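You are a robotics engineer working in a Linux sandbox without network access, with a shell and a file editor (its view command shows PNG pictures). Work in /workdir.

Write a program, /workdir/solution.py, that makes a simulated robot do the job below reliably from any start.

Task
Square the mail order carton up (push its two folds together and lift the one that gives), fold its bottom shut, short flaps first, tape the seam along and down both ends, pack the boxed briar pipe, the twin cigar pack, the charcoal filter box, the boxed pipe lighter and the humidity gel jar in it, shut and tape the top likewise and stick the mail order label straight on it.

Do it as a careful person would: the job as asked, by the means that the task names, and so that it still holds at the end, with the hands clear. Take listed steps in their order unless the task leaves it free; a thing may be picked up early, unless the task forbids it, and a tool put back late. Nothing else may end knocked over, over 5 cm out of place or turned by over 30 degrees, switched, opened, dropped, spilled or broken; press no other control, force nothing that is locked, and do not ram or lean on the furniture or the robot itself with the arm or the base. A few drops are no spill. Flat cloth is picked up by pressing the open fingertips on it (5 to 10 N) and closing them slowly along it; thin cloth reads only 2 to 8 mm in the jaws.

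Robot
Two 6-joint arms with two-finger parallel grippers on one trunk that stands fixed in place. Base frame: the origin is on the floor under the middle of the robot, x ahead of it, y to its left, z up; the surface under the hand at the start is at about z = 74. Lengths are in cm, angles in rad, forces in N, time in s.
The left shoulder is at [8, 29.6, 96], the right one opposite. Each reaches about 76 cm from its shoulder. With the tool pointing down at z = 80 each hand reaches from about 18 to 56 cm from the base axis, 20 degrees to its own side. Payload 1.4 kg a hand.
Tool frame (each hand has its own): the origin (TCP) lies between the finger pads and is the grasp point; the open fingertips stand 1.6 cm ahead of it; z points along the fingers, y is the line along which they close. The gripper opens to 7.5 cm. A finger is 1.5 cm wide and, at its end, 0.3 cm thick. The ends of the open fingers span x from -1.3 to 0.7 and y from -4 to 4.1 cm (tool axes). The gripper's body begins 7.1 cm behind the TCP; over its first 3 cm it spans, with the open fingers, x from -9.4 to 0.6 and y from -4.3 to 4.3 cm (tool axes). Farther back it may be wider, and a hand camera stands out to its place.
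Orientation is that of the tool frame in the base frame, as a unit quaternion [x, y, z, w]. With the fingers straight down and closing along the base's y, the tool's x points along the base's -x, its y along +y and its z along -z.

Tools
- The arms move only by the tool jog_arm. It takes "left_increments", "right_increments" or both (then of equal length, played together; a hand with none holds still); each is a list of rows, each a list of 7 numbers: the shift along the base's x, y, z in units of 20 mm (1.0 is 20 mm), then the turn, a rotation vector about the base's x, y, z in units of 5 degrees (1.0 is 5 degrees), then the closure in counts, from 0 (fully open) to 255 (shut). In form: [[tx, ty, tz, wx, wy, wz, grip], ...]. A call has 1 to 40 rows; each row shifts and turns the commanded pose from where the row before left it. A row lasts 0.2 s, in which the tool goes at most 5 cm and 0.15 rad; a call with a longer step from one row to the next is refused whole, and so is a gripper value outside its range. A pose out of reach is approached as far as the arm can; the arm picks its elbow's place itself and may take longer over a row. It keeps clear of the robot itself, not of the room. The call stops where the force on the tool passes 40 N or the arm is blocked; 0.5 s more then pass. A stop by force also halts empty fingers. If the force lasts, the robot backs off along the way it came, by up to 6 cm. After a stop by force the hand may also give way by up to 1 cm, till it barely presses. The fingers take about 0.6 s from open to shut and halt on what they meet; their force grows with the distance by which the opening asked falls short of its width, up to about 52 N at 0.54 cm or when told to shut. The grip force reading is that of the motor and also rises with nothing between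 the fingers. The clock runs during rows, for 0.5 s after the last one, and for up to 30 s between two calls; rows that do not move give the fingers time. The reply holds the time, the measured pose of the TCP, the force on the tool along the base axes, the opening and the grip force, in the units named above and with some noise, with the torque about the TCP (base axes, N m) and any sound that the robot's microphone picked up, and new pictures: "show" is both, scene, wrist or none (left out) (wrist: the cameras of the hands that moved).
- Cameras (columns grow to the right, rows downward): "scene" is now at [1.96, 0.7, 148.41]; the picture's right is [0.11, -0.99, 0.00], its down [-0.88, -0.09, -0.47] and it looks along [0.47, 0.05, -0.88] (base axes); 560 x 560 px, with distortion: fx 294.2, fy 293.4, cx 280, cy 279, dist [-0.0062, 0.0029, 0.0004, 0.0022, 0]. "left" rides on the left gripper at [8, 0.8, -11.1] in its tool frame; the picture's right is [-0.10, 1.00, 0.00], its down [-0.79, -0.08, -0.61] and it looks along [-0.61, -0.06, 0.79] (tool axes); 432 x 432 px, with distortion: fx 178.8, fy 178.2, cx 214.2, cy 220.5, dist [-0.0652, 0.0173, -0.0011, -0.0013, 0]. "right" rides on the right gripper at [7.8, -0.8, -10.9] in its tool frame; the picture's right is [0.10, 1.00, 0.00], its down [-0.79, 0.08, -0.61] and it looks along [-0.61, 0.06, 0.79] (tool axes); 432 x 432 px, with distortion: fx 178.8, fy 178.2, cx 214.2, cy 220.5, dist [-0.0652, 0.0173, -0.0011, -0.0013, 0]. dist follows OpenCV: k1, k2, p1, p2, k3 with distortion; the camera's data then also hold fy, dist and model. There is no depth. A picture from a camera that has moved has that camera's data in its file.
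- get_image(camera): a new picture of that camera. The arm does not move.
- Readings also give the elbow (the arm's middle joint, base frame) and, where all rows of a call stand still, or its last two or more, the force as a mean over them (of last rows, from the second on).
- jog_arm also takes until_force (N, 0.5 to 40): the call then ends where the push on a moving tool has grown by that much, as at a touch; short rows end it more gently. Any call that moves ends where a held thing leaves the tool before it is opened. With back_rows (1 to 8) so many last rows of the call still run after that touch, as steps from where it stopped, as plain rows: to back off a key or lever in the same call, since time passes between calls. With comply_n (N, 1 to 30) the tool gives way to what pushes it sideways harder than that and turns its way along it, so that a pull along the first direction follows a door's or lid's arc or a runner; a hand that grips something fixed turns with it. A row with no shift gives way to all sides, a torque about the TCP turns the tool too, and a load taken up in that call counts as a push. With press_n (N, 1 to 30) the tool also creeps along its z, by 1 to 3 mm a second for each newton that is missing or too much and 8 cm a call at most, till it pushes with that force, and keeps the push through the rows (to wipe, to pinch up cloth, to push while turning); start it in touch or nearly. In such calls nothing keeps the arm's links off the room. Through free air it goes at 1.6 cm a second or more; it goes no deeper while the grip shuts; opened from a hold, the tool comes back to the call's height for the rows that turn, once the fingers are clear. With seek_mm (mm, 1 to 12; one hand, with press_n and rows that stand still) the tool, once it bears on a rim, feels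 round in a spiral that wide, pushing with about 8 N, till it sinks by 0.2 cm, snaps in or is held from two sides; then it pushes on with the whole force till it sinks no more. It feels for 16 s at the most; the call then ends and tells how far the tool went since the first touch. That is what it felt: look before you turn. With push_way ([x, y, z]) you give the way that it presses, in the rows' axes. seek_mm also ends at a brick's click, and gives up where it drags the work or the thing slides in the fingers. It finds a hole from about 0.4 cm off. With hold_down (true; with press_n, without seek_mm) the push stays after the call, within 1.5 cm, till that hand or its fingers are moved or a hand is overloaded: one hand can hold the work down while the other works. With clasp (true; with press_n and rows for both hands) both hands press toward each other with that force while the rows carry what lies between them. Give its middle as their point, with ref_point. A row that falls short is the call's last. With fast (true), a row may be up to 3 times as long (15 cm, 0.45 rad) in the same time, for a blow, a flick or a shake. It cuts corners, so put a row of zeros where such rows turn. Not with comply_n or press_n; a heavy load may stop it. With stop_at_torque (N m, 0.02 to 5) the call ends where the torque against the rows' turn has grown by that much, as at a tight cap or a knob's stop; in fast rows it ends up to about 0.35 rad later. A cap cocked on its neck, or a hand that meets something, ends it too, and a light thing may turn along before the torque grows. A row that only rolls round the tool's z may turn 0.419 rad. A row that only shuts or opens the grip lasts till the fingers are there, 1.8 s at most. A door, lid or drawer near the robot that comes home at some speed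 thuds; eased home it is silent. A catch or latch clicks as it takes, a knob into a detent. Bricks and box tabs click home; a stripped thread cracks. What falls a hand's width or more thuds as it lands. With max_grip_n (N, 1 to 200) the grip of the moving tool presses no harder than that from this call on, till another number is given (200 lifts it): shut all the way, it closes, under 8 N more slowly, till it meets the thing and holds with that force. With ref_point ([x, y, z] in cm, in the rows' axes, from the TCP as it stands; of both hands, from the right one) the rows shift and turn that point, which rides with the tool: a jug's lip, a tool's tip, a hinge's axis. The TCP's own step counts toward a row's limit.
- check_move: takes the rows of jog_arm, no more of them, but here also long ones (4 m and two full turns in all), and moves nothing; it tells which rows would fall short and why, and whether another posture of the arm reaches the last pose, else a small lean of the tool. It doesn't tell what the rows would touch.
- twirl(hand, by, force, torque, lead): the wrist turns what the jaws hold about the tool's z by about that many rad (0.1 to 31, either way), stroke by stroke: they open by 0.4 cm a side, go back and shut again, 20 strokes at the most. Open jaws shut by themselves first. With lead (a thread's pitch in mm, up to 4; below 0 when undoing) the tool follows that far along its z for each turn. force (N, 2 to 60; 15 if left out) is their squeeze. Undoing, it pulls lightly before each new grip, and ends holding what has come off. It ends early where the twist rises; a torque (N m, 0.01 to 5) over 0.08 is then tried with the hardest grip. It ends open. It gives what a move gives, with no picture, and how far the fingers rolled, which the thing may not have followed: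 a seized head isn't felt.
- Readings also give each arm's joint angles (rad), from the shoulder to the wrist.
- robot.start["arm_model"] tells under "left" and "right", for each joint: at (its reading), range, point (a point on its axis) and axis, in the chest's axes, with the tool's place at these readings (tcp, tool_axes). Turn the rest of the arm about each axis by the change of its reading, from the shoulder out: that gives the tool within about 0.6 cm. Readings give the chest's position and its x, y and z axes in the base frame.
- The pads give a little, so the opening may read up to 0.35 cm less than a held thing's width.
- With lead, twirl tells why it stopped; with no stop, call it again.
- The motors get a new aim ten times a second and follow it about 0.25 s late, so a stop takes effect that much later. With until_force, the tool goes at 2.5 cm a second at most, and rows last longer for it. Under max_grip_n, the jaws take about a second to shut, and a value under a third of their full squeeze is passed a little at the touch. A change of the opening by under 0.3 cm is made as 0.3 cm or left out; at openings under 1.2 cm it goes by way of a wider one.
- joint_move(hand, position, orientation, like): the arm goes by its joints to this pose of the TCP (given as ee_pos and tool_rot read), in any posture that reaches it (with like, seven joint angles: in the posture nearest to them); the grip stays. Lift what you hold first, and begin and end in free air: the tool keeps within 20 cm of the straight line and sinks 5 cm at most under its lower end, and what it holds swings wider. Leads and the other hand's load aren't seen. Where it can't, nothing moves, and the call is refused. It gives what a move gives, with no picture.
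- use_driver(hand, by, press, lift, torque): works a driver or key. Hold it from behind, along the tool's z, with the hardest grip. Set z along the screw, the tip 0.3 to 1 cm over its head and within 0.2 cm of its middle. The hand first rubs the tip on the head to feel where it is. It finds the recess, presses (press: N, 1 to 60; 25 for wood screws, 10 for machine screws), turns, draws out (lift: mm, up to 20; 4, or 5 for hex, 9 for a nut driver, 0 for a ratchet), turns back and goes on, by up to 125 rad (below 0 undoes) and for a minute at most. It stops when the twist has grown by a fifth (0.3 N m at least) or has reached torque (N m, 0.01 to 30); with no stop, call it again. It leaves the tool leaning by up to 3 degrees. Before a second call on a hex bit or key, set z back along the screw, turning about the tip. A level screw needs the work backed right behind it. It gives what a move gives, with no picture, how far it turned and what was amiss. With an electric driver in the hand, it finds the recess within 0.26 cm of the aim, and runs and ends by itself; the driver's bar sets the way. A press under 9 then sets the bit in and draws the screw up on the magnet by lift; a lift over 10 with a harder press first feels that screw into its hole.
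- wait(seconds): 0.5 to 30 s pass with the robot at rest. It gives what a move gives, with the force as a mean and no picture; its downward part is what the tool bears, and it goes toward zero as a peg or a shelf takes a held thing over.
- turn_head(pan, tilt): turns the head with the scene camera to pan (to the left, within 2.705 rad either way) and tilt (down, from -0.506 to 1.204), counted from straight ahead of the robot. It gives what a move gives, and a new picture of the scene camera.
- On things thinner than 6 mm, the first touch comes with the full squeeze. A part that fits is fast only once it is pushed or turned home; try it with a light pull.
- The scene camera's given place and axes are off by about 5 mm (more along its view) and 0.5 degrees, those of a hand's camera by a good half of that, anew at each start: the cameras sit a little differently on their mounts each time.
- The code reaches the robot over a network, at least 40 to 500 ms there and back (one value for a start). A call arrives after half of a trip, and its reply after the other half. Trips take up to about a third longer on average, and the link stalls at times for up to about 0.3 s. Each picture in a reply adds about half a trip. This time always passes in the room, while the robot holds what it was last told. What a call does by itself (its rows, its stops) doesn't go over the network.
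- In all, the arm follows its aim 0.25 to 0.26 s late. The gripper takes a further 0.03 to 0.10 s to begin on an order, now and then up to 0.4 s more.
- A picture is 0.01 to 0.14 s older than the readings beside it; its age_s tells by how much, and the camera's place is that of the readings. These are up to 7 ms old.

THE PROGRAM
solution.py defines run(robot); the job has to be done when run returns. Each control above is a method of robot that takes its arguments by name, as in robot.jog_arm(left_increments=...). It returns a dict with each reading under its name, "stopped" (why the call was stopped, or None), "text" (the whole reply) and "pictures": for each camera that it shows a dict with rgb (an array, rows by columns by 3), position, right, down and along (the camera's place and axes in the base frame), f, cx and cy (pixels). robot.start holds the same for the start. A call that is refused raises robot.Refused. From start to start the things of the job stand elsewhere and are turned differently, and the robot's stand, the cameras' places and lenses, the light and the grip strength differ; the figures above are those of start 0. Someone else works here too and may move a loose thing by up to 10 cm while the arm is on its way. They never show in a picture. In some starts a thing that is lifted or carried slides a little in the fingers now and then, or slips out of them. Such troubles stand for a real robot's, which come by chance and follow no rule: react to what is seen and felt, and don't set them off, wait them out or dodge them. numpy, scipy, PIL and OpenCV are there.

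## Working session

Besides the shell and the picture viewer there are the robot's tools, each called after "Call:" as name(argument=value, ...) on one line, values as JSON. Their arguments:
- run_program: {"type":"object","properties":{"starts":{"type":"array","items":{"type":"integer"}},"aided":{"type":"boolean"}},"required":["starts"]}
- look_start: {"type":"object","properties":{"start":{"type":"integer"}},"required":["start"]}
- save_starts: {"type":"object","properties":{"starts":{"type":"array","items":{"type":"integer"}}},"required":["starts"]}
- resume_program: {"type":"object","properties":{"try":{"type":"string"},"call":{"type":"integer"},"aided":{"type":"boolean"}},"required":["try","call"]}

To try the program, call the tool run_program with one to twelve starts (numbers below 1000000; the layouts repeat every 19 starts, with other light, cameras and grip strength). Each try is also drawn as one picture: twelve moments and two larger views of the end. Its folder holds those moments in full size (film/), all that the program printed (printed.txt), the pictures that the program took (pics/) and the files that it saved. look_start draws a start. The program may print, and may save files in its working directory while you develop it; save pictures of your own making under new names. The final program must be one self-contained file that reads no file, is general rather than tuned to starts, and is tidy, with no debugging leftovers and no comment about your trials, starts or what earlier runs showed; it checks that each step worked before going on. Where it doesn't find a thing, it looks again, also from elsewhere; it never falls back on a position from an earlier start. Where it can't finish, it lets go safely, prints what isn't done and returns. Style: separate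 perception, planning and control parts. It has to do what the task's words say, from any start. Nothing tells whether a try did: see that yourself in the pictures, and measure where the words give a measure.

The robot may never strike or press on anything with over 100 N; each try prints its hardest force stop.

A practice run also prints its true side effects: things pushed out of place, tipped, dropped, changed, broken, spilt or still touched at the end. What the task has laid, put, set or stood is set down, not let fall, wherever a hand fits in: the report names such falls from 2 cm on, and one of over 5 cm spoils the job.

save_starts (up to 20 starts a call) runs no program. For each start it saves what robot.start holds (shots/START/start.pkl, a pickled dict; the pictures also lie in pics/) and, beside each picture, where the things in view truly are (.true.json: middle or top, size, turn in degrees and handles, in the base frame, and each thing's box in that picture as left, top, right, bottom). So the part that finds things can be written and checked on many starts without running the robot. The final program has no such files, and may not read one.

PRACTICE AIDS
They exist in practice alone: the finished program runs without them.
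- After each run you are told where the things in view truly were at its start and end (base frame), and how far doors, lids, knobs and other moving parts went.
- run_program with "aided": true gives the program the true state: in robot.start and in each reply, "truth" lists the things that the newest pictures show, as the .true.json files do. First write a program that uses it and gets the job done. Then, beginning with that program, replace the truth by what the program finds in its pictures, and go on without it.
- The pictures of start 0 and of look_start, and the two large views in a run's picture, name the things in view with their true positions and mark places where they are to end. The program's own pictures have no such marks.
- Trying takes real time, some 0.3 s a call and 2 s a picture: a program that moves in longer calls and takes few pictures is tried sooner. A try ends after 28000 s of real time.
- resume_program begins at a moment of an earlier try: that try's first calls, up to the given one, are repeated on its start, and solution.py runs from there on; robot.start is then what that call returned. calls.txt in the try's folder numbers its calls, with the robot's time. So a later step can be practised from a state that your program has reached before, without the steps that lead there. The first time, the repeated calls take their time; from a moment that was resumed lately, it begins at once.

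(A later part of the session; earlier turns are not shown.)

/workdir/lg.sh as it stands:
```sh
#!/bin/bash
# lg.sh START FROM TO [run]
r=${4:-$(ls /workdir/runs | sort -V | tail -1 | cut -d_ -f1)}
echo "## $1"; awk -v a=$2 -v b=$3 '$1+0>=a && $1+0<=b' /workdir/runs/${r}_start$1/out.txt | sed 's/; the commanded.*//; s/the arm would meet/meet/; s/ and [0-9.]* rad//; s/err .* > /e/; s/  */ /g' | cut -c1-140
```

Call:
run_program(starts=[240,241,242,243,244,245,246,247,248,249,250,251], aided=true)

```text
start 240: the program ran to its end; ended at 1090 s after 502 calls; force stops 1, the hardest at 48 N; side effects: none; picture: runs/094_start240/film.png
truly, at the start (base frame, cm): boxed briar pipe middle [57.9, 16.9, 75.9], turned 105.0 degrees; mail order carton inside top [29.6, -8.0, 82.8], turned -100.0 degrees; twin cigar pack middle [44.7, 14.8, 75.3], turned -104.0 degrees; charcoal filter box middle [33.4, 10.9, 75.7], turned 151.0 degrees; boxed pipe lighter middle [59.3, 3.3, 75.4], turned -159.0 degrees; humidity gel jar middle [29.4, 21.6, 75.9], turned -65.0 degrees; mail order label middle [44.4, -47.6, 81.5], turned -100.0 degrees; mail order carton left wall middle [34.7, -4.8, 74.9], turned to 2.0 degrees (shut 90.0, open 0.0); mail order carton front bottom flap middle [24.7, -7.1, 74.2], turned to 0.0 degrees (shut 90.0, open 0.0); mail order carton back wall middle [31.0, -25.5, 75.2], turned to 178.0 degrees (shut 90.0, open 0.0); mail order carton left bottom flap middle [25.8, -3.2, 74.9], turned to 0.0 degrees (shut 90.0, open 0.0); mail order carton back bottom flap middle [21.8, -23.9, 75.2], turned to 0.0 degrees (shut 90.0, open 0.0); mail order carton front top flap middle [43.2, -10.4, 74.2], turned to 0.0 degrees (shut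 90.0, open 0.0); mail order carton left top flap middle [43.5, -6.3, 74.9], turned to 0.0 degrees (shut 90.0, open 0.0); mail order carton back top flap middle [40.3, -27.1, 75.2], turned to 0.0 degrees (shut 90.0, open 0.0); label feeder middle [47.0, -48.1, 77.7], turned -100.0 degrees
truly, at the end (base frame, cm): mail order carton middle [46.4, -14.6, 79.2], turned -51.0 degrees; boxed briar pipe middle [39.3, -24.6, 76.6], turned 128.0 degrees; twin cigar pack middle [44.3, -21.4, 76.0], turned 128.0 degrees; charcoal filter box middle [42.9, -19.6, 79.0], turned 128.0 degrees; boxed pipe lighter middle [38.3, -23.4, 79.8], turned 128.0 degrees; humidity gel jar middle [47.2, -25.0, 79.3], turned -52.0 degrees; mail order label middle [34.7, -51.1, 77.7], turned 110.0 degrees; red tape gun middle [27.3, -59.3, 76.9], turned -2.0 degrees; mail order carton back top flap middle [36.5, -23.1, 84.3], turned to 90.2 degrees (shut 90.0, open 0.0); label feeder middle [47.0, -48.1, 77.7], turned -100.0 degrees; mail order carton back wall middle [33.2, -25.8, 79.2], turned to 91.6 degrees (shut 90.0, open 0.0); mail order carton right top flap middle [44.9, -26.8, 83.9], turned to 89.9 degrees (shut 90.0, open 0.0); mail order carton right wall middle [47.7, -30.1, 79.2], turned to 88.4 degrees (shut 90.0, open 0.0)
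truly, parts that move: mail order carton left wall turns from 90 (shut) to 0 (open) degrees: 2 at the start, 2 to 109.8 on the way, 88.4 at the end; mail order carton front bottom flap turns from 90 (shut) to 0 (open) degrees: 0 at the start, -0.4 to 90.3 on the way, 90 at the end; mail order carton back wall turns from 90 (shut) to 0 (open) degrees: 178 at the start, 70.2 to 178 on the way, 91.6 at the end; mail order carton left bottom flap turns from 90 (shut) to 0 (open) degrees: 0 at the start, 0 to 138.1 on the way, 89.7 at the end; mail order carton back bottom flap turns from 90 (shut) to 0 (open) degrees: 0 at the start, -4.1 to 90.1 on the way, 90 at the end; mail order carton front top flap turns from 90 (shut) to 0 (open) degrees: 0 at the start, -2.7 to 90.2 on the way, 90.2 at the end; mail order carton left top flap turns from 90 (shut) to 0 (open) degrees: 0 at the start, -1.4 to 116.6 on the way, 89.9 at the end; mail order carton back top flap turns from 90 (shut) to 0 (open) degrees: 0 at the start, -2.9 to 90.3 on the way, 90.2 at the end

start 241: the program ran to its end; ended at 960 s after 395 calls; force stops 0; side effects: none; picture: runs/094_start241/film.png
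truly, at the start (base frame, cm): mail order carton middle [42.6, 4.1, 74.2], turned -101.0 degrees; boxed briar pipe middle [51.7, 35.2, 75.9], turned -85.0 degrees; mail order carton inside top [38.3, 5.0, 82.8], turned -101.0 degrees; twin cigar pack middle [43.8, 31.0, 75.3], turned -93.0 degrees; charcoal filter box middle [35.2, 28.3, 75.7], turned -115.0 degrees; boxed pipe lighter middle [30.2, 41.8, 75.4], turned 45.0 degrees; humidity gel jar middle [25.6, 32.8, 75.9], turned -81.0 degrees; mail order label middle [68.4, -28.1, 81.5], turned -104.0 degrees; mail order carton back bottom flap middle [30.1, -10.7, 75.2], turned to 0.0 degrees (shut 90.0, open 0.0); mail order carton front bottom flap middle [33.4, 6.0, 74.2], turned to 0.0 degrees (shut 90.0, open 0.0); mail order carton left bottom flap middle [34.6, 9.8, 74.9], turned to 0.0 degrees (shut 90.0, open 0.0); mail order carton back wall middle [39.3, -12.5, 75.2], turned to 178.0 degrees (shut 90.0, open 0.0); mail order carton left wall middle [43.4, 8.0, 74.9], turned to 2.0 degrees (shut 90.0, open 0.0); mail order carton back top flap middle [48.4, -14.4, 75.2], turned to 0.0 degrees (shut 90.0, open 0.0); mail order carton front top flap middle [51.8, 2.2, 74.2], turned to 0.0 degrees (shut 90.0, open 0.0); mail order carton left top flap middle [52.3, 6.2, 74.9], turned to 0.0 degrees (shut 90.0, open 0.0)
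truly, at the end (base frame, cm): mail order carton middle [46.4, -7.6, 79.2], turned -44.0 degrees; boxed briar pipe middle [40.7, -18.7, 76.6], turned 134.0 degrees; twin cigar pack middle [44.9, -14.3, 76.0], turned -43.0 degrees; charcoal filter box middle [43.3, -13.2, 79.0], turned -44.0 degrees; boxed pipe lighter middle [39.4, -17.4, 79.8], turned -44.0 degrees; humidity gel jar middle [48.6, -18.0, 79.3], turned -59.0 degrees; mail order label middle [68.4, -28.1, 81.5], turned -104.0 degrees; mail order carton back top flap middle [36.7, -18.4, 87.5], turned to 41.7 degrees (shut 90.0, open 0.0); red tape gun middle [46.4, -44.0, 76.9], turned 37.0 degrees; mail order carton back wall middle [34.8, -20.5, 79.2], turned to 91.3 degrees (shut 90.0, open 0.0)
truly, parts that move: mail order carton back bottom flap turns from 90 (shut) to 0 (open) degrees: 0 at the start, -6.3 to 90.3 on the way, 90 at the end; mail order carton front bottom flap turns from 90 (shut) to 0 (open) degrees: 0 at the start, -0.2 to 90.3 on the way, 90 at the end; mail order carton left bottom flap turns from 90 (shut) to 0 (open) degrees: 0 at the start, 0 to 132.9 on the way, 89.7 at the end; mail order carton back wall turns from 90 (shut) to 0 (open) degrees: 178 at the start, 69 to 178 on the way, 91.3 at the end; mail order carton left wall turns from 90 (shut) to 0 (open) degrees: 2 at the start, 2 to 111 on the way, 88.7 at the end; mail order carton back top flap turns from 90 (shut) to 0 (open) degrees: 0 at the start, -1.5 to 90.3 on the way, 41.7 at the end; mail order carton front top flap turns from 90 (shut) to 0 (open) degrees: 0 at the start, -2.4 to 85.2 on the way, 38.7 at the end; mail order carton left top flap turns from 90 (shut) to 0 (open) degrees: 0 at the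 start, -1.3 to 115 on the way, 88.2 at the end

start 242: the program ran to its end; ended at 1199 s after 504 calls; force stops 0; side effects: none; picture: runs/094_start242/film.png
truly, at the start (base frame, cm): mail order carton middle [47.5, 2.0, 74.2], turned -93.0 degrees; boxed briar pipe middle [68.4, 19.7, 75.9], turned -28.0 degrees; mail order carton inside top [43.1, 2.2, 82.8], turned -93.0 degrees; twin cigar pack middle [59.0, 34.3, 75.3], turned 73.0 degrees; charcoal filter box middle [49.0, 43.2, 75.7], turned -147.0 degrees; boxed pipe lighter middle [45.7, 21.8, 75.4], turned -101.0 degrees; humidity gel jar middle [34.9, 23.8, 75.9], turned 72.0 degrees; mail order label middle [62.4, -35.5, 81.5], turned -93.0 degrees; mail order carton back bottom flap middle [37.2, -14.5, 75.2], turned to 0.0 degrees (shut 90.0, open 0.0); mail order carton front bottom flap middle [38.2, 2.5, 74.2], turned to 0.0 degrees (shut 90.0, open 0.0); mail order carton left bottom flap middle [38.8, 6.5, 74.9], turned to 0.0 degrees (shut 90.0, open 0.0); mail order carton back wall middle [46.6, -15.0, 75.2], turned to 178.0 degrees (shut 90.0, open 0.0); mail order carton left wall middle [47.8, 6.0, 74.9], turned to 2.0 degrees (shut 90.0, open 0.0); mail order carton back top flap middle [55.9, -15.5, 75.2], turned to 0.0 degrees (shut 90.0, open 0.0); mail order carton front top flap middle [56.9, 1.4, 74.2], turned to 0.0 degrees (shut 90.0, open 0.0); mail order carton left top flap middle [56.7, 5.4, 74.9], turned to 0.0 degrees (shut 90.0, open 0.0)
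truly, at the end (base frame, cm): mail order carton middle [50.9, 0.6, 79.2], turned -25.0 degrees; mail order label middle [48.5, -3.8, 84.5], turned -116.0 degrees; red tape gun middle [46.4, -48.5, 76.9], turned 7.0 degrees
truly, parts that move: mail order carton back bottom flap turns from 90 (shut) to 0 (open) degrees: 0 at the start, -5.9 to 90.2 on the way, 90 at the end; mail order carton front bottom flap turns from 90 (shut) to 0 (open) degrees: 0 at the start, -0.3 to 90.3 on the way, 90 at the end; mail order carton left bottom flap turns from 90 (shut) to 0 (open) degrees: 0 at the start, 0 to 131.2 on the way, 89.7 at the end; mail order carton back wall turns from 90 (shut) to 0 (open) degrees: 178 at the start, 69.7 to 178 on the way, 91.5 at the end; mail order carton left wall turns from 90 (shut) to 0 (open) degrees: 2 at the start, 2 to 110.3 on the way, 88.5 at the end; mail order carton back top flap turns from 90 (shut) to 0 (open) degrees: 0 at the start, -2 to 90.3 on the way, 90.2 at the end; mail order carton front top flap turns from 90 (shut) to 0 (open) degrees: 0 at the start, -3 to 90.3 on the way, 90.2 at the end; mail order carton left top flap turns from 90 (shut) to 0 (open) degrees: 0 at the start, -1.3 to 115.8 on the way, 90 at the end

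start 243: the program ran to its end; ended at 1236 s after 507 calls; force stops 0; side effects: none; picture: runs/094_start243/film.png
truly, at the start (base frame, cm): mail order carton middle [44.0, -17.1, 74.2], turned -97.0 degrees; boxed briar pipe middle [65.8, 3.0, 75.9], turned 126.0 degrees; mail order carton inside top [39.6, -16.6, 82.8], turned -97.0 degrees; twin cigar pack middle [42.6, 4.9, 75.3], turned 126.0 degrees; charcoal filter box middle [47.6, 18.2, 75.7], turned -102.0 degrees; boxed pipe lighter middle [51.9, 27.2, 75.4], turned 63.0 degrees; humidity gel jar middle [62.7, 22.4, 75.9], turned 127.0 degrees; mail order label middle [68.0, -50.2, 81.5], turned -114.0 degrees; mail order carton back bottom flap middle [32.6, -32.8, 75.2], turned to 0.0 degrees (shut 90.0, open 0.0); mail order carton front bottom flap middle [34.7, -16.0, 74.2], turned to 0.0 degrees (shut 90.0, open 0.0); mail order carton left bottom flap middle [35.5, -12.0, 74.9], turned to 0.0 degrees (shut 90.0, open 0.0); mail order carton back wall middle [41.9, -34.0, 75.2], turned to 178.0 degrees (shut 90.0, open 0.0); mail order carton left wall middle [44.5, -13.2, 74.9], turned to 2.0 degrees (shut 90.0, open 0.0); mail order carton back top flap middle [51.2, -35.2, 75.2], turned to 0.0 degrees (shut 90.0, open 0.0); mail order carton front top flap middle [53.3, -18.3, 74.2], turned to 0.0 degrees (shut 90.0, open 0.0); mail order carton left top flap middle [53.4, -14.3, 74.9], turned to 0.0 degrees (shut 90.0, open 0.0)
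truly, at the end (base frame, cm): mail order carton middle [51.8, 0.0, 79.2], turned -28.0 degrees; mail order label middle [49.0, -4.2, 84.5], turned -119.0 degrees
truly, parts that move: mail order carton back bottom flap turns from 90 (shut) to 0 (open) degrees: 0 at the start, -5.9 to 90 on the way, 90 at the end; mail order carton front bottom flap turns from 90 (shut) to 0 (open) degrees: 0 at the start, -0.4 to 90.3 on the way, 90 at the end; mail order carton left bottom flap turns from 90 (shut) to 0 (open) degrees: 0 at the start, 0 to 129 on the way, 89.7 at the end; mail order carton back wall turns from 90 (shut) to 0 (open) degrees: 178 at the start, 69.9 to 178 on the way, 91.4 at the end; mail order carton left wall turns from 90 (shut) to 0 (open) degrees: 2 at the start, 2 to 110.1 on the way, 88.6 at the end; mail order carton back top flap turns from 90 (shut) to 0 (open) degrees: 0 at the start, -1.6 to 90.3 on the way, 90.2 at the end; mail order carton front top flap turns from 90 (shut) to 0 (open) degrees: 0 at the start, -4.1 to 90.3 on the way, 90.2 at the end; mail order carton left top flap turns from 90 (shut) to 0 (open) degrees: 0 at the start, -1.5 to 113 on the way, 90 at the end

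start 244: the program ran to its end; ended at 1229 s after 558 calls; force stops 0; side effects: none; picture: runs/094_start244/film.png
truly, at the start (base frame, cm): boxed briar pipe middle [65.8, 5.6, 75.9], turned 116.0 degrees; mail order carton inside top [36.0, -12.1, 82.8], turned -102.0 degrees; twin cigar pack middle [48.3, 4.9, 75.3], turned 176.0 degrees; charcoal filter box middle [61.5, -6.4, 75.7], turned -61.0 degrees; boxed pipe lighter middle [54.2, 21.8, 75.4], turned 12.0 degrees; humidity gel jar middle [30.5, 13.1, 75.9], turned -5.0 degrees; mail order label middle [49.1, -52.4, 81.5], turned -102.0 degrees; mail order carton back bottom flap middle [27.5, -27.6, 75.2], turned to 0.0 degrees (shut 90.0, open 0.0); mail order carton back wall middle [36.7, -29.6, 75.2], turned to 178.0 degrees (shut 90.0, open 0.0); mail order carton front bottom flap middle [31.2, -11.0, 74.2], turned to 0.0 degrees (shut 90.0, open 0.0); mail order carton left bottom flap middle [32.4, -7.2, 74.9], turned to 0.0 degrees (shut 90.0, open 0.0); mail order carton left wall middle [41.2, -9.1, 74.9], turned to 2.0 degrees (shut 90.0, open 0.0); mail order carton back top flap middle [45.8, -31.7, 75.2], turned to 0.0 degrees (shut 90.0, open 0.0); mail order carton front top flap middle [49.5, -15.1, 74.2], turned to 0.0 degrees (shut 90.0, open 0.0); mail order carton left top flap middle [50.0, -11.1, 74.9], turned to 0.0 degrees (shut 90.0, open 0.0); label feeder middle [51.6, -52.9, 77.7], turned -102.0 degrees
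truly, at the end (base frame, cm): mail order carton middle [50.9, -6.4, 79.2], turned -39.0 degrees; mail order label middle [46.8, -9.8, 84.6], turned -129.0 degrees; red tape gun middle [32.7, -63.5, 76.9], turned 2.0 degrees; label feeder middle [51.6, -52.9, 77.7], turned -102.0 degrees
truly, parts that move: mail order carton back bottom flap turns from 90 (shut) to 0 (open) degrees: 0 at the start, -5.4 to 90.3 on the way, 90 at the end; mail order carton back wall turns from 90 (shut) to 0 (open) degrees: 178 at the start, 69.4 to 178 on the way, 90.5 at the end; mail order carton front bottom flap turns from 90 (shut) to 0 (open) degrees: 0 at the start, 0 to 90.3 on the way, 90 at the end; mail order carton left bottom flap turns from 90 (shut) to 0 (open) degrees: 0 at the start, 0 to 137.5 on the way, 89.7 at the end; mail order carton left wall turns from 90 (shut) to 0 (open) degrees: 2 at the start, 2 to 110.6 on the way, 89.5 at the end; mail order carton back top flap turns from 90 (shut) to 0 (open) degrees: 0 at the start, -2.4 to 90.3 on the way, 90.2 at the end; mail order carton front top flap turns from 90 (shut) to 0 (open) degrees: 0 at the start, -2.4 to 89.7 on the way, 89.7 at the end; mail order carton left top flap turns from 90 (shut) to 0 (open) degrees: 0 at the start, -1.3 to 117.7 on the way, 89.9 at the end

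start 245: the program ran to its end; ended at 1447 s after 619 calls; force stops 0; side effects: none; picture: runs/094_start245/film.png
truly, at the start (base frame, cm): mail order carton middle [25.5, -19.2, 74.2], turned -122.0 degrees; boxed briar pipe middle [43.2, -30.4, 75.9], turned -130.0 degrees; mail order carton inside top [21.7, -16.9, 82.8], turned -122.0 degrees; twin cigar pack middle [50.5, -4.4, 75.3], turned -139.0 degrees; charcoal filter box middle [42.5, 3.3, 75.7], turned 90.0 degrees; boxed pipe lighter middle [31.0, 13.5, 75.4], turned -137.0 degrees; humidity gel jar middle [41.9, 16.0, 75.9], turned 11.0 degrees; mail order label middle [20.4, -59.2, 81.5], turned -122.0 degrees; mail order carton back top flap middle [24.3, -38.6, 75.2], turned to 0.0 degrees (shut 90.0, open 0.0); mail order carton front top flap middle [33.4, -24.2, 74.2], turned to 0.0 degrees (shut 90.0, open 0.0); mail order carton left top flap middle [35.2, -20.6, 74.9], turned to 0.0 degrees (shut 90.0, open 0.0); carton leaflet middle [57.0, -42.1, 87.3], turned -122.0 degrees; mail order carton back wall middle [16.4, -33.6, 75.2], turned to 178.0 degrees (shut 90.0, open 0.0); mail order carton left wall middle [27.6, -15.8, 74.9], turned to 2.0 degrees (shut 90.0, open 0.0); label feeder middle [22.6, -60.6, 77.7], turned -122.0 degrees; mail order carton back bottom flap middle [8.5, -28.6, 75.2], turned to 0.0 degrees (shut 90.0, open 0.0)
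truly, at the end (base frame, cm): mail order carton middle [46.1, 0.1, 79.2], turned -10.0 degrees; mail order label middle [44.5, -4.2, 84.6], turned -93.0 degrees; label feeder middle [22.6, -60.6, 77.7], turned -122.0 degrees; red tape gun middle [0.8, -64.1, 76.9], turned -24.0 degrees; carton leaflet middle [57.0, -42.1, 87.3], turned -122.0 degrees
truly, parts that move: mail order carton back top flap turns from 90 (shut) to 0 (open) degrees: 0 at the start, -0.6 to 90.3 on the way, 90.2 at the end; mail order carton front top flap turns from 90 (shut) to 0 (open) degrees: 0 at the start, -3.9 to 90.1 on the way, 90.1 at the end; mail order carton left top flap turns from 90 (shut) to 0 (open) degrees: 0 at the start, -1.2 to 118.1 on the way, 89.9 at the end; mail order carton back wall turns from 90 (shut) to 0 (open) degrees: 178 at the start, 65.8 to 178 on the way, 91.4 at the end; mail order carton left wall turns from 90 (shut) to 0 (open) degrees: 2 at the start, 2 to 114.2 on the way, 88.6 at the end; mail order carton back bottom flap turns from 90 (shut) to 0 (open) degrees: 0 at the start, -5.3 to 90 on the way, 90 at the end; mail order carton left bottom flap turns from 90 (shut) to 0 (open) degrees: 0 at the start, 0 to 131.7 on the way, 89.7 at the end; mail order carton front bottom flap turns from 90 (shut) to 0 (open) degrees: 0 at the start, -0.7 to 90.3 on the way, 90 at the end

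start 246: the program ran to its end; ended at 1248 s after 518 calls; force stops 0; side effects: none; picture: runs/094_start246/film.png
truly, at the start (base frame, cm): mail order carton middle [38.4, -10.3, 74.2], turned -80.0 degrees; boxed briar pipe middle [45.8, 10.4, 75.9], turned -172.0 degrees; mail order carton inside top [34.0, -11.1, 82.8], turned -80.0 degrees; twin cigar pack middle [52.7, 26.2, 75.3], turned -56.0 degrees; charcoal filter box middle [63.5, 8.4, 75.7], turned -64.0 degrees; boxed pipe lighter middle [29.7, 24.9, 75.4], turned -89.0 degrees; humidity gel jar middle [30.0, 9.6, 75.9], turned 98.0 degrees; mail order label middle [62.6, -40.3, 81.5], turned -115.0 degrees; mail order carton back bottom flap middle [32.1, -28.7, 75.2], turned to 0.0 degrees (shut 90.0, open 0.0); mail order carton back wall middle [41.4, -27.0, 75.2], turned to 178.0 degrees (shut 90.0, open 0.0); mail order carton front bottom flap middle [29.2, -11.9, 74.2], turned to 0.0 degrees (shut 90.0, open 0.0); mail order carton left bottom flap middle [28.9, -7.9, 74.9], turned to 0.0 degrees (shut 90.0, open 0.0); mail order carton left wall middle [37.7, -6.4, 74.9], turned to 2.0 degrees (shut 90.0, open 0.0); mail order carton back top flap middle [50.6, -25.4, 75.2], turned to 0.0 degrees (shut 90.0, open 0.0); mail order carton front top flap middle [47.7, -8.7, 74.2], turned to 0.0 degrees (shut 90.0, open 0.0); mail order carton left top flap middle [46.6, -4.8, 74.9], turned to 0.0 degrees (shut 90.0, open 0.0)
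truly, at the end (base frame, cm): mail order carton middle [51.2, 0.1, 79.2], turned -28.0 degrees; mail order label middle [48.5, -4.8, 84.6], turned -119.0 degrees
truly, parts that move: mail order carton back bottom flap turns from 90 (shut) to 0 (open) degrees: 0 at the start, -5.9 to 90.1 on the way, 90 at the end; mail order carton back wall turns from 90 (shut) to 0 (open) degrees: 178 at the start, 69.5 to 178 on the way, 91.6 at the end; mail order carton front bottom flap turns from 90 (shut) to 0 (open) degrees: 0 at the start, -0.3 to 90.3 on the way, 90 at the end; mail order carton left bottom flap turns from 90 (shut) to 0 (open) degrees: 0 at the start, -0.1 to 138.6 on the way, 89.7 at the end; mail order carton left wall turns from 90 (shut) to 0 (open) degrees: 2 at the start, 2 to 110.5 on the way, 88.4 at the end; mail order carton back top flap turns from 90 (shut) to 0 (open) degrees: 0 at the start, -1.2 to 90.3 on the way, 90.1 at the end; mail order carton front top flap turns from 90 (shut) to 0 (open) degrees: 0 at the start, -4.3 to 90.2 on the way, 90.2 at the end; mail order carton left top flap turns from 90 (shut) to 0 (open) degrees: 0 at the start, -1.3 to 115.6 on the way, 89.9 at the end

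start 247: the program ran to its end; ended at 1109 s after 502 calls; force stops 0; side effects: none; picture: runs/094_start247/film.png
truly, at the start (base frame, cm): mail order carton middle [42.8, -0.1, 74.2], turned -88.0 degrees; boxed briar pipe middle [44.4, 19.7, 75.9], turned -165.0 degrees; mail order carton inside top [38.4, -0.3, 82.8], turned -88.0 degrees; twin cigar pack middle [31.8, 36.4, 75.3], turned -160.0 degrees; charcoal filter box middle [23.6, 16.2, 75.7], turned -39.0 degrees; boxed pipe lighter middle [40.1, 27.8, 75.4], turned -156.0 degrees; humidity gel jar middle [32.1, 24.3, 75.9], turned -75.0 degrees; mail order label middle [65.2, -36.1, 81.5], turned -83.0 degrees; mail order carton back bottom flap middle [33.9, -17.4, 75.2], turned to 0.0 degrees (shut 90.0, open 0.0); mail order carton front bottom flap middle [33.4, -0.4, 74.2], turned to 0.0 degrees (shut 90.0, open 0.0); mail order carton left bottom flap middle [33.7, 3.6, 74.9], turned to 0.0 degrees (shut 90.0, open 0.0); mail order carton back wall middle [43.3, -17.1, 75.2], turned to 178.0 degrees (shut 90.0, open 0.0); mail order carton left wall middle [42.7, 3.9, 74.9], turned to 2.0 degrees (shut 90.0, open 0.0); mail order carton back top flap middle [52.7, -16.9, 75.2], turned to 0.0 degrees (shut 90.0, open 0.0); mail order carton front top flap middle [52.2, 0.1, 74.2], turned to 0.0 degrees (shut 90.0, open 0.0); mail order carton left top flap middle [51.7, 4.1, 74.9], turned to 0.0 degrees (shut 90.0, open 0.0)
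truly, at the end (base frame, cm): mail order carton middle [47.7, -8.4, 79.2], turned -45.0 degrees; mail order label middle [44.0, -11.7, 84.6], turned -134.0 degrees; red tape gun middle [44.1, -56.3, 76.9], turned 23.0 degrees; mail order carton back top flap middle [38.8, -17.9, 84.3], turned to 90.2 degrees (shut 90.0, open 0.0)
truly, parts that move: mail order carton back bottom flap turns from 90 (shut) to 0 (open) degrees: 0 at the start, -4.6 to 90 on the way, 90 at the end; mail order carton front bottom flap turns from 90 (shut) to 0 (open) degrees: 0 at the start, -0.6 to 90.3 on the way, 90 at the end; mail order carton left bottom flap turns from 90 (shut) to 0 (open) degrees: 0 at the start, 0 to 131.9 on the way, 89.7 at the end; mail order carton back wall turns from 90 (shut) to 0 (open) degrees: 178 at the start, 69.5 to 178 on the way, 91.2 at the end; mail order carton left wall turns from 90 (shut) to 0 (open) degrees: 2 at the start, 2 to 110.5 on the way, 88.8 at the end; mail order carton back top flap turns from 90 (shut) to 0 (open) degrees: 0 at the start, -0.5 to 90.3 on the way, 90.2 at the end; mail order carton front top flap turns from 90 (shut) to 0 (open) degrees: 0 at the start, -3.8 to 90.1 on the way, 90.1 at the end; mail order carton left top flap turns from 90 (shut) to 0 (open) degrees: 0 at the start, -1.3 to 120.7 on the way, 89.9 at the end

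start 248: the program ran to its end; ended at 1246 s after 492 calls; force stops 0; side effects: none; picture: runs/094_start248/film.png
truly, at the start (base frame, cm): boxed briar pipe middle [61.5, 14.1, 75.9], turned -130.0 degrees; mail order carton inside top [31.3, -11.8, 82.8], turned -98.0 degrees; twin cigar pack middle [44.8, 16.9, 75.3], turned 67.0 degrees; charcoal filter box middle [33.7, 3.7, 75.7], turned -7.0 degrees; boxed pipe lighter middle [34.4, 25.0, 75.4], turned -48.0 degrees; humidity gel jar middle [25.3, 9.3, 75.9], turned -55.0 degrees; mail order label middle [47.4, -50.9, 81.5], turned -98.0 degrees; mail order carton back wall middle [33.3, -29.2, 75.2], turned to 178.0 degrees (shut 90.0, open 0.0); mail order carton back bottom flap middle [24.0, -27.9, 75.2], turned to 0.0 degrees (shut 90.0, open 0.0); mail order carton left wall middle [36.3, -8.4, 74.9], turned to 2.0 degrees (shut 90.0, open 0.0); mail order carton back top flap middle [42.6, -30.6, 75.2], turned to 0.0 degrees (shut 90.0, open 0.0); mail order carton front bottom flap middle [26.4, -11.1, 74.2], turned to 0.0 degrees (shut 90.0, open 0.0); mail order carton front top flap middle [45.0, -13.7, 74.2], turned to 0.0 degrees (shut 90.0, open 0.0); mail order carton left bottom flap middle [27.4, -7.2, 74.9], turned to 0.0 degrees (shut 90.0, open 0.0); mail order carton left top flap middle [45.2, -9.7, 74.9], turned to 0.0 degrees (shut 90.0, open 0.0); label feeder middle [49.9, -51.3, 77.7], turned -98.0 degrees
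truly, at the end (base frame, cm): mail order carton middle [49.5, -8.4, 79.2], turned -43.0 degrees; mail order label middle [45.5, -11.5, 84.5], turned -133.0 degrees; red tape gun middle [30.6, -63.0, 76.9], turned 1.0 degrees; label feeder middle [49.9, -51.3, 77.7], turned -98.0 degrees
truly, parts that move: mail order carton back wall turns from 90 (shut) to 0 (open) degrees: 178 at the start, 69.1 to 178 on the way, 91.6 at the end; mail order carton back bottom flap turns from 90 (shut) to 0 (open) degrees: 0 at the start, -5.8 to 90.2 on the way, 90 at the end; mail order carton left wall turns from 90 (shut) to 0 (open) degrees: 2 at the start, 2 to 110.9 on the way, 88.4 at the end; mail order carton back top flap turns from 90 (shut) to 0 (open) degrees: 0 at the start, -1.6 to 90.3 on the way, 90.2 at the end; mail order carton front bottom flap turns from 90 (shut) to 0 (open) degrees: 0 at the start, -0.1 to 90.3 on the way, 90 at the end; mail order carton front top flap turns from 90 (shut) to 0 (open) degrees: 0 at the start, -2.5 to 90.2 on the way, 90.2 at the end; mail order carton left bottom flap turns from 90 (shut) to 0 (open) degrees: 0 at the start, 0 to 138.4 on the way, 89.7 at the end; mail order carton left top flap turns from 90 (shut) to 0 (open) degrees: 0 at the start, -1.3 to 118 on the way, 89.9 at the end

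start 249: the program ran to its end; ended at 1540 s after 563 calls; force stops 0; side effects: none; picture: runs/094_start249/film.png
truly, at the start (base frame, cm): mail order carton middle [47.9, -8.3, 74.2], turned -83.0 degrees; boxed briar pipe middle [69.9, 3.8, 75.9], turned -16.0 degrees; mail order carton inside top [43.5, -8.9, 82.8], turned -83.0 degrees; twin cigar pack middle [54.0, 27.5, 75.3], turned -89.0 degrees; charcoal filter box middle [52.2, 12.1, 75.7], turned -156.0 degrees; boxed pipe lighter middle [38.0, 33.1, 75.4], turned -171.0 degrees; humidity gel jar middle [42.4, 9.7, 75.9], turned 122.0 degrees; mail order label middle [70.1, -32.8, 81.5], turned -85.0 degrees; mail order carton front bottom flap middle [38.6, -9.5, 74.2], turned to 0.0 degrees (shut 90.0, open 0.0); mail order carton left bottom flap middle [38.5, -5.5, 74.9], turned to 0.0 degrees (shut 90.0, open 0.0); mail order carton back bottom flap middle [40.8, -26.4, 75.2], turned to 0.0 degrees (shut 90.0, open 0.0); mail order carton left wall middle [47.4, -4.3, 74.9], turned to 2.0 degrees (shut 90.0, open 0.0); mail order carton back wall middle [50.1, -25.1, 75.2], turned to 178.0 degrees (shut 90.0, open 0.0); mail order carton left top flap middle [56.3, -3.2, 74.9], turned to 0.0 degrees (shut 90.0, open 0.0); mail order carton front top flap middle [57.2, -7.1, 74.2], turned to 0.0 degrees (shut 90.0, open 0.0); mail order carton back top flap middle [59.4, -23.9, 75.2], turned to 0.0 degrees (shut 90.0, open 0.0)
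truly, at the end (base frame, cm): mail order carton middle [55.1, -2.9, 79.2], turned -34.0 degrees; mail order label middle [52.0, -6.8, 84.5], turned -125.0 degrees
truly, parts that move: mail order carton front bottom flap turns from 90 (shut) to 0 (open) degrees: 0 at the start, -0.3 to 90.3 on the way, 90 at the end; mail order carton left bottom flap turns from 90 (shut) to 0 (open) degrees: 0 at the start, 0 to 132.4 on the way, 89.7 at the end; mail order carton back bottom flap turns from 90 (shut) to 0 (open) degrees: 0 at the start, -6.3 to 90.3 on the way, 90 at the end; mail order carton left wall turns from 90 (shut) to 0 (open) degrees: 2 at the start, 2 to 111.3 on the way, 88.6 at the end; mail order carton back wall turns from 90 (shut) to 0 (open) degrees: 178 at the start, 68.7 to 178 on the way, 91.4 at the end; mail order carton left top flap turns from 90 (shut) to 0 (open) degrees: 0 at the start, -1.5 to 117.5 on the way, 89.9 at the end; mail order carton front top flap turns from 90 (shut) to 0 (open) degrees: 0 at the start, -3.1 to 90.3 on the way, 90.2 at the end; mail order carton back top flap turns from 90 (shut) to 0 (open) degrees: 0 at the start, -2 to 90.3 on the way, 90.2 at the end

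start 250: the program ran to its end; ended at 1164 s after 471 calls; force stops 0; side effects: none; picture: runs/094_start250/film.png
truly, at the start (base frame, cm): mail order carton middle [35.8, -1.9, 74.2], turned -73.0 degrees; boxed briar pipe middle [60.2, 18.3, 75.9], turned -73.0 degrees; mail order carton inside top [31.5, -3.1, 82.8], turned -73.0 degrees; twin cigar pack middle [45.4, 31.7, 75.3], turned -93.0 degrees; charcoal filter box middle [27.0, 17.0, 75.7], turned -42.0 degrees; boxed pipe lighter middle [34.5, 32.0, 75.4], turned -76.0 degrees; humidity gel jar middle [25.4, 28.4, 75.9], turned 32.0 degrees; mail order label middle [70.6, -31.0, 81.5], turned -67.0 degrees; mail order carton left bottom flap middle [26.0, -0.6, 74.9], turned to 0.0 degrees (shut 90.0, open 0.0); mail order carton front bottom flap middle [26.8, -4.5, 74.2], turned to 0.0 degrees (shut 90.0, open 0.0); mail order carton left wall middle [34.7, 2.0, 74.9], turned to 2.0 degrees (shut 90.0, open 0.0); mail order carton back bottom flap middle [31.6, -20.8, 75.2], turned to 0.0 degrees (shut 90.0, open 0.0); mail order carton back wall middle [40.6, -18.2, 75.2], turned to 178.0 degrees (shut 90.0, open 0.0); mail order carton left top flap middle [43.3, 4.5, 74.9], turned to 0.0 degrees (shut 90.0, open 0.0); mail order carton front top flap middle [44.8, 0.8, 74.2], turned to 0.0 degrees (shut 90.0, open 0.0); mail order carton back top flap middle [49.6, -15.5, 75.2], turned to 0.0 degrees (shut 90.0, open 0.0)
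truly, at the end (base frame, cm): mail order carton middle [46.1, 0.3, 79.2], turned -22.0 degrees; mail order label middle [44.0, -4.5, 84.6], turned -112.0 degrees
truly, parts that move: mail order carton left bottom flap turns from 90 (shut) to 0 (open) degrees: 0 at the start, 0 to 132.2 on the way, 89.7 at the end; mail order carton front bottom flap turns from 90 (shut) to 0 (open) degrees: 0 at the start, -0.5 to 90.3 on the way, 90 at the end; mail order carton left wall turns from 90 (shut) to 0 (open) degrees: 2 at the start, 2 to 112.4 on the way, 89.5 at the end; mail order carton back bottom flap turns from 90 (shut) to 0 (open) degrees: 0 at the start, -5.3 to 90.3 on the way, 90 at the end; mail order carton back wall turns from 90 (shut) to 0 (open) degrees: 178 at the start, 67.6 to 178 on the way, 90.5 at the end; mail order carton left top flap turns from 90 (shut) to 0 (open) degrees: 0 at the start, -1.3 to 121.6 on the way, 90 at the end; mail order carton front top flap turns from 90 (shut) to 0 (open) degrees: 0 at the start, -4 to 90.3 on the way, 90.2 at the end; mail order carton back top flap turns from 90 (shut) to 0 (open) degrees: 0 at the start, -0.2 to 90.3 on the way, 90.2 at the end

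start 251: the program ran to its end; ended at 1138 s after 506 calls; force stops 0; side effects: none; picture: runs/094_start251/film.png
truly, at the start (base frame, cm): mail order carton middle [36.9, -7.0, 74.2], turned -103.0 degrees; boxed briar pipe middle [62.3, 22.0, 75.9], turned -152.0 degrees; mail order carton inside top [32.6, -6.0, 82.8], turned -103.0 degrees; twin cigar pack middle [48.9, 15.9, 75.3], turned -107.0 degrees; charcoal filter box middle [63.4, 7.5, 75.7], turned -89.0 degrees; boxed pipe lighter middle [50.1, 30.6, 75.4], turned 0.0 degrees; humidity gel jar middle [39.5, 21.4, 75.9], turned 48.0 degrees; mail order label middle [45.2, -46.4, 81.5], turned -103.0 degrees; mail order carton back bottom flap middle [23.9, -21.4, 75.2], turned to 0.0 degrees (shut 90.0, open 0.0); mail order carton back wall middle [33.1, -23.6, 75.2], turned to 178.0 degrees (shut 90.0, open 0.0); mail order carton front bottom flap middle [27.8, -4.9, 74.2], turned to 0.0 degrees (shut 90.0, open 0.0); mail order carton left bottom flap middle [29.1, -1.1, 74.9], turned to 0.0 degrees (shut 90.0, open 0.0); mail order carton left wall middle [37.8, -3.1, 74.9], turned to 2.0 degrees (shut 90.0, open 0.0); mail order carton back top flap middle [42.2, -25.7, 75.2], turned to 0.0 degrees (shut 90.0, open 0.0); mail order carton front top flap middle [46.1, -9.1, 74.2], turned to 0.0 degrees (shut 90.0, open 0.0); mail order carton left top flap middle [46.6, -5.1, 74.9], turned to 0.0 degrees (shut 90.0, open 0.0)
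truly, at the end (base frame, cm): mail order carton middle [47.2, -5.5, 79.2], turned -43.0 degrees; mail order label middle [44.1, -9.3, 84.6], turned -133.0 degrees; red tape gun middle [27.6, -56.9, 76.9], turned -1.0 degrees; label feeder middle [47.8, -47.0, 77.7], turned -103.0 degrees
truly, parts that move: mail order carton back bottom flap turns from 90 (shut) to 0 (open) degrees: 0 at the start, -6.4 to 90.3 on the way, 90 at the end; mail order carton back wall turns from 90 (shut) to 0 (open) degrees: 178 at the start, 69.7 to 178 on the way, 91.2 at the end; mail order carton front bottom flap turns from 90 (shut) to 0 (open) degrees: 0 at the start, -0.6 to 90.3 on the way, 90 at the end; mail order carton left bottom flap turns from 90 (shut) to 0 (open) degrees: 0 at the start, 0 to 138.5 on the way, 89.7 at the end; mail order carton left wall turns from 90 (shut) to 0 (open) degrees: 2 at the start, 2 to 110.3 on the way, 88.8 at the end; mail order carton back top flap turns from 90 (shut) to 0 (open) degrees: 0 at the start, -2 to 90.3 on the way, 90.2 at the end; mail order carton front top flap turns from 90 (shut) to 0 (open) degrees: 0 at the start, -2.5 to 90.3 on the way, 90.2 at the end; mail order carton left top flap turns from 90 (shut) to 0 (open) degrees: 0 at the start, -1.4 to 114.7 on the way, 90 at the end
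```

```bash
cd /workdir; grep "PRINT\|END" runs/094_start*/out.txt | sed 's/runs.094_start//; s/.out.txt//' | cut -c1-150; ./lg.sh 240 462 502 094 | cut -c1-110; ./lg.sh 241 366 396 094 | cut -c1-110
```

```text
240:457 PRINT Trouble: stopped in row 1 (right hand): the force on the tool passed its limit at 48 N (the readings are from after the stop); the comma
240:488 PRINT Trouble: the label is not straight on the carton.
240:491 PRINT Trouble: the label is not straight on the carton.
240:494 PRINT Trouble: the label is not straight on the carton.
240:497 PRINT Trouble: the label is not straight on the carton.
240:500 PRINT Trouble: the label is not straight on the carton.
240:501 END TROUBLE the label is not straight on the carton
241:374 PRINT Trouble: the tape does not stick.
241:387 PRINT Trouble: the left hand cannot get at the carton.
241:389 PRINT Trouble: the left hand cannot get at the carton.
241:391 PRINT Trouble: the left hand cannot get at the carton.
241:393 PRINT Trouble: the left hand cannot get at the carton.
241:394 END TROUBLE the left hand cannot get at the carton
242:192 PRINT Trouble: the bottom is not taped from end to end.
242:501 END ok
243:504 END ok
244:88 PRINT Trouble: the left hand cannot get at the filter box.
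244:96 PRINT Trouble: stopped in row 4 (right hand): the held thing left the tool; the commanded pose is now the measured one.
244:552 END ok
245:96 PRINT Trouble: stopped in row 4 (left hand): the held thing left the tool; the commanded pose is now the measured one.
245:160 PRINT Trouble: the flat carton is not in its place.
245:616 END ok
246:59 PRINT Trouble: stopped in row 4 (left hand): the held thing left the tool; the commanded pose is now the measured one.
246:515 END ok
247:496 END ok
248:486 END ok
249:251 PRINT Trouble: the bottom is not taped from end to end.
249:560 END ok
250:465 END ok
251:500 END ok
## 240
462 attempt36/park112 
463 SEE 1 (40.7,-21.0,37.8) s91 [90 90 89 90] e(-0.1,0.0,0.0)0.2
464 SURVEY missing [] lab(17.0,5.4,32.8)
464 plan peel_label400 r 1.4 12 38 0
467 CONFIRM label feeder 1 (43.9,-47.4,-10.2) lab(7.4,1.3,24.8)
468 peel_label402 R(-0.1,-0.1,-0.1) 
469 peel_label403 
470 peel_label404 R(-0.1,-0.0,-0.3)w0.00 
471 peel_label406 R(0.1,-0.2,-0.0) 
474 plan stick_labe416 r 0.0 12 38 0
476 SEE 1 (40.7,-21.0,38.3) s91 [90 90 89 90] e(-0.1,0.0,0.0)0.2
477 stick_labe417 R(0.1,-0.0,-0.0) 
478 stick_labe418 
479 stick_labe420 R(0.0,0.2,-0.0) 
480 stick_labe420 R(0.0,0.1,0.1) 
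481 stick_labe420 R(-0.1,-0.0,0.0)w1.40 
482 stick_labe420 R(-0.3,-0.0,-0.4) 
483 stick_labe420 
484 stick_labe421 R(-1.4,1.3,-0.6)w7.44 
485 stick_labe422 R(0.1,-0.2,0.1) 
487 SEE 1 (39.7,-20.2,38.7) s91 [90 90 89 90] e(-0.1,0.0,0.0)0.2
488 PRINT Trouble: the label is not straight on the carton.
489 attempt36/let_go232 R(0.1,0.0,-0.0) 
490 SEE 1 (39.7,-20.2,38.7) s91 [90 90 89 90] e(-0.1,0.0,0.0)0.2
491 PRINT Trouble: the label is not straight on the carton.
492 attempt36/let_go232 
493 SEE 1 (39.7,-20.2,38.7) s91 [90 90 89 90] e(-0.1,0.0,0.0)0.2
494 PRINT Trouble: the label is not straight on the carton.
495 attempt36/let_go232 R(0.1,0.1,0.0) 
496 SEE 1 (39.7,-20.2,38.7) s91 [90 90 89 90] e(-0.1,0.0,0.0)0.2
497 PRINT Trouble: the label is not straight on the carton.
498 attempt36/let_go232 
499 SEE 1 (39.7,-20.2,38.7) s91 [90 90 89 90] e(-0.1,0.0,0.0)0.2
500 PRINT Trouble: the label is not straight on the carton.
501 attempt36/let_go232 
501 END TROUBLE the label is not straight on the carton
502 
## 241
366 hold_shut288 L(0.8,-0.5,0.4) nt52 ft52 
367 hold_shut286 L(0.2,0.5,-1.7) nt82 ft79 
368 hold_shut286 L(0.2,-0.2,-0.6) nt90 ft85 
369 hold_shut286 L(-0.3,-0.6,-0.3) 
369 plan tape332 r 0.2 0.35
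372 SEE 1 (42.9,-17.4,45.3) s91 [90 90 89 90] e(-0.2,0.1,0.0)0.2
373 roll_tape297 R(-0.2,0.1,0.1) 
374 roll_tape297 R(-0.3,0.1,-0.2) 
374 PRINT Trouble: the tape does not stick.
375 attempt36/let_go232 L(0.3,-0.7,1.3) R(0.5,-0.4,0.1) nt84 ft82 
376 attempt36/back_off243 L(0.1,-0.9,0.9) nt62 ft57 
377 attempt36/go100 L(-0.0,0.1,0.3) nt53 ft47 
378 set_down318/go100 R(5.0,1.8,7.7) nt42 ft39 
380 set_down318/put173 R(-0.0,-0.2,0.3) 
381 set_down318/put174 R(0.2,-0.2,0.2) 
382 set_down318/put175 R(0.5,-0.1,0.5) 
383 set_down318/put178 
384 set_down318/put179 R(-0.5,0.2,-0.6)w6.54 
385 set_down318/put180 R(-0.2,-0.1,-0.3) 
387 SEE 1 (40.5,-14.0,46.5) s91 [41 86 38 86] e(-0.1,0.1,0.0)0.2
387 plan hold_near_224 l 19.7 -70
387 PRINT Trouble: the left hand cannot get at the carton.
388 attempt36/let_go232 L(-0.1,0.1,-0.0) R(-0.2,0.1,0.0) 
389 SEE 1 (40.5,-14.0,46.5) s91 [41 86 38 86] e(-0.1,0.1,0.0)0.2
389 plan hold_near_224 l 19.4 -70
389 PRINT Trouble: the left hand cannot get at the carton.
390 attempt36/let_go232 L(-0.1,0.1,-0.0) 
391 SEE 1 (40.5,-14.0,46.5) s91 [41 86 38 86] e(-0.1,0.1,0.0)0.2
391 plan hold_near_224 l 19.3 -70
391 PRINT Trouble: the left hand cannot get at the carton.
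392 attempt36/let_go232 L(-0.2,0.1,0.0) R(-0.2,0.1,-0.0) 
393 SEE 1 (40.5,-14.0,46.5) s91 [41 86 38 86] e(-0.1,0.1,0.0)0.2
393 plan hold_near_224 l 19.4 -70
393 PRINT Trouble: the left hand cannot get at the carton.
394 attempt36/let_go232 
394 END TROUBLE the left hand cannot get at the carton
395 
```

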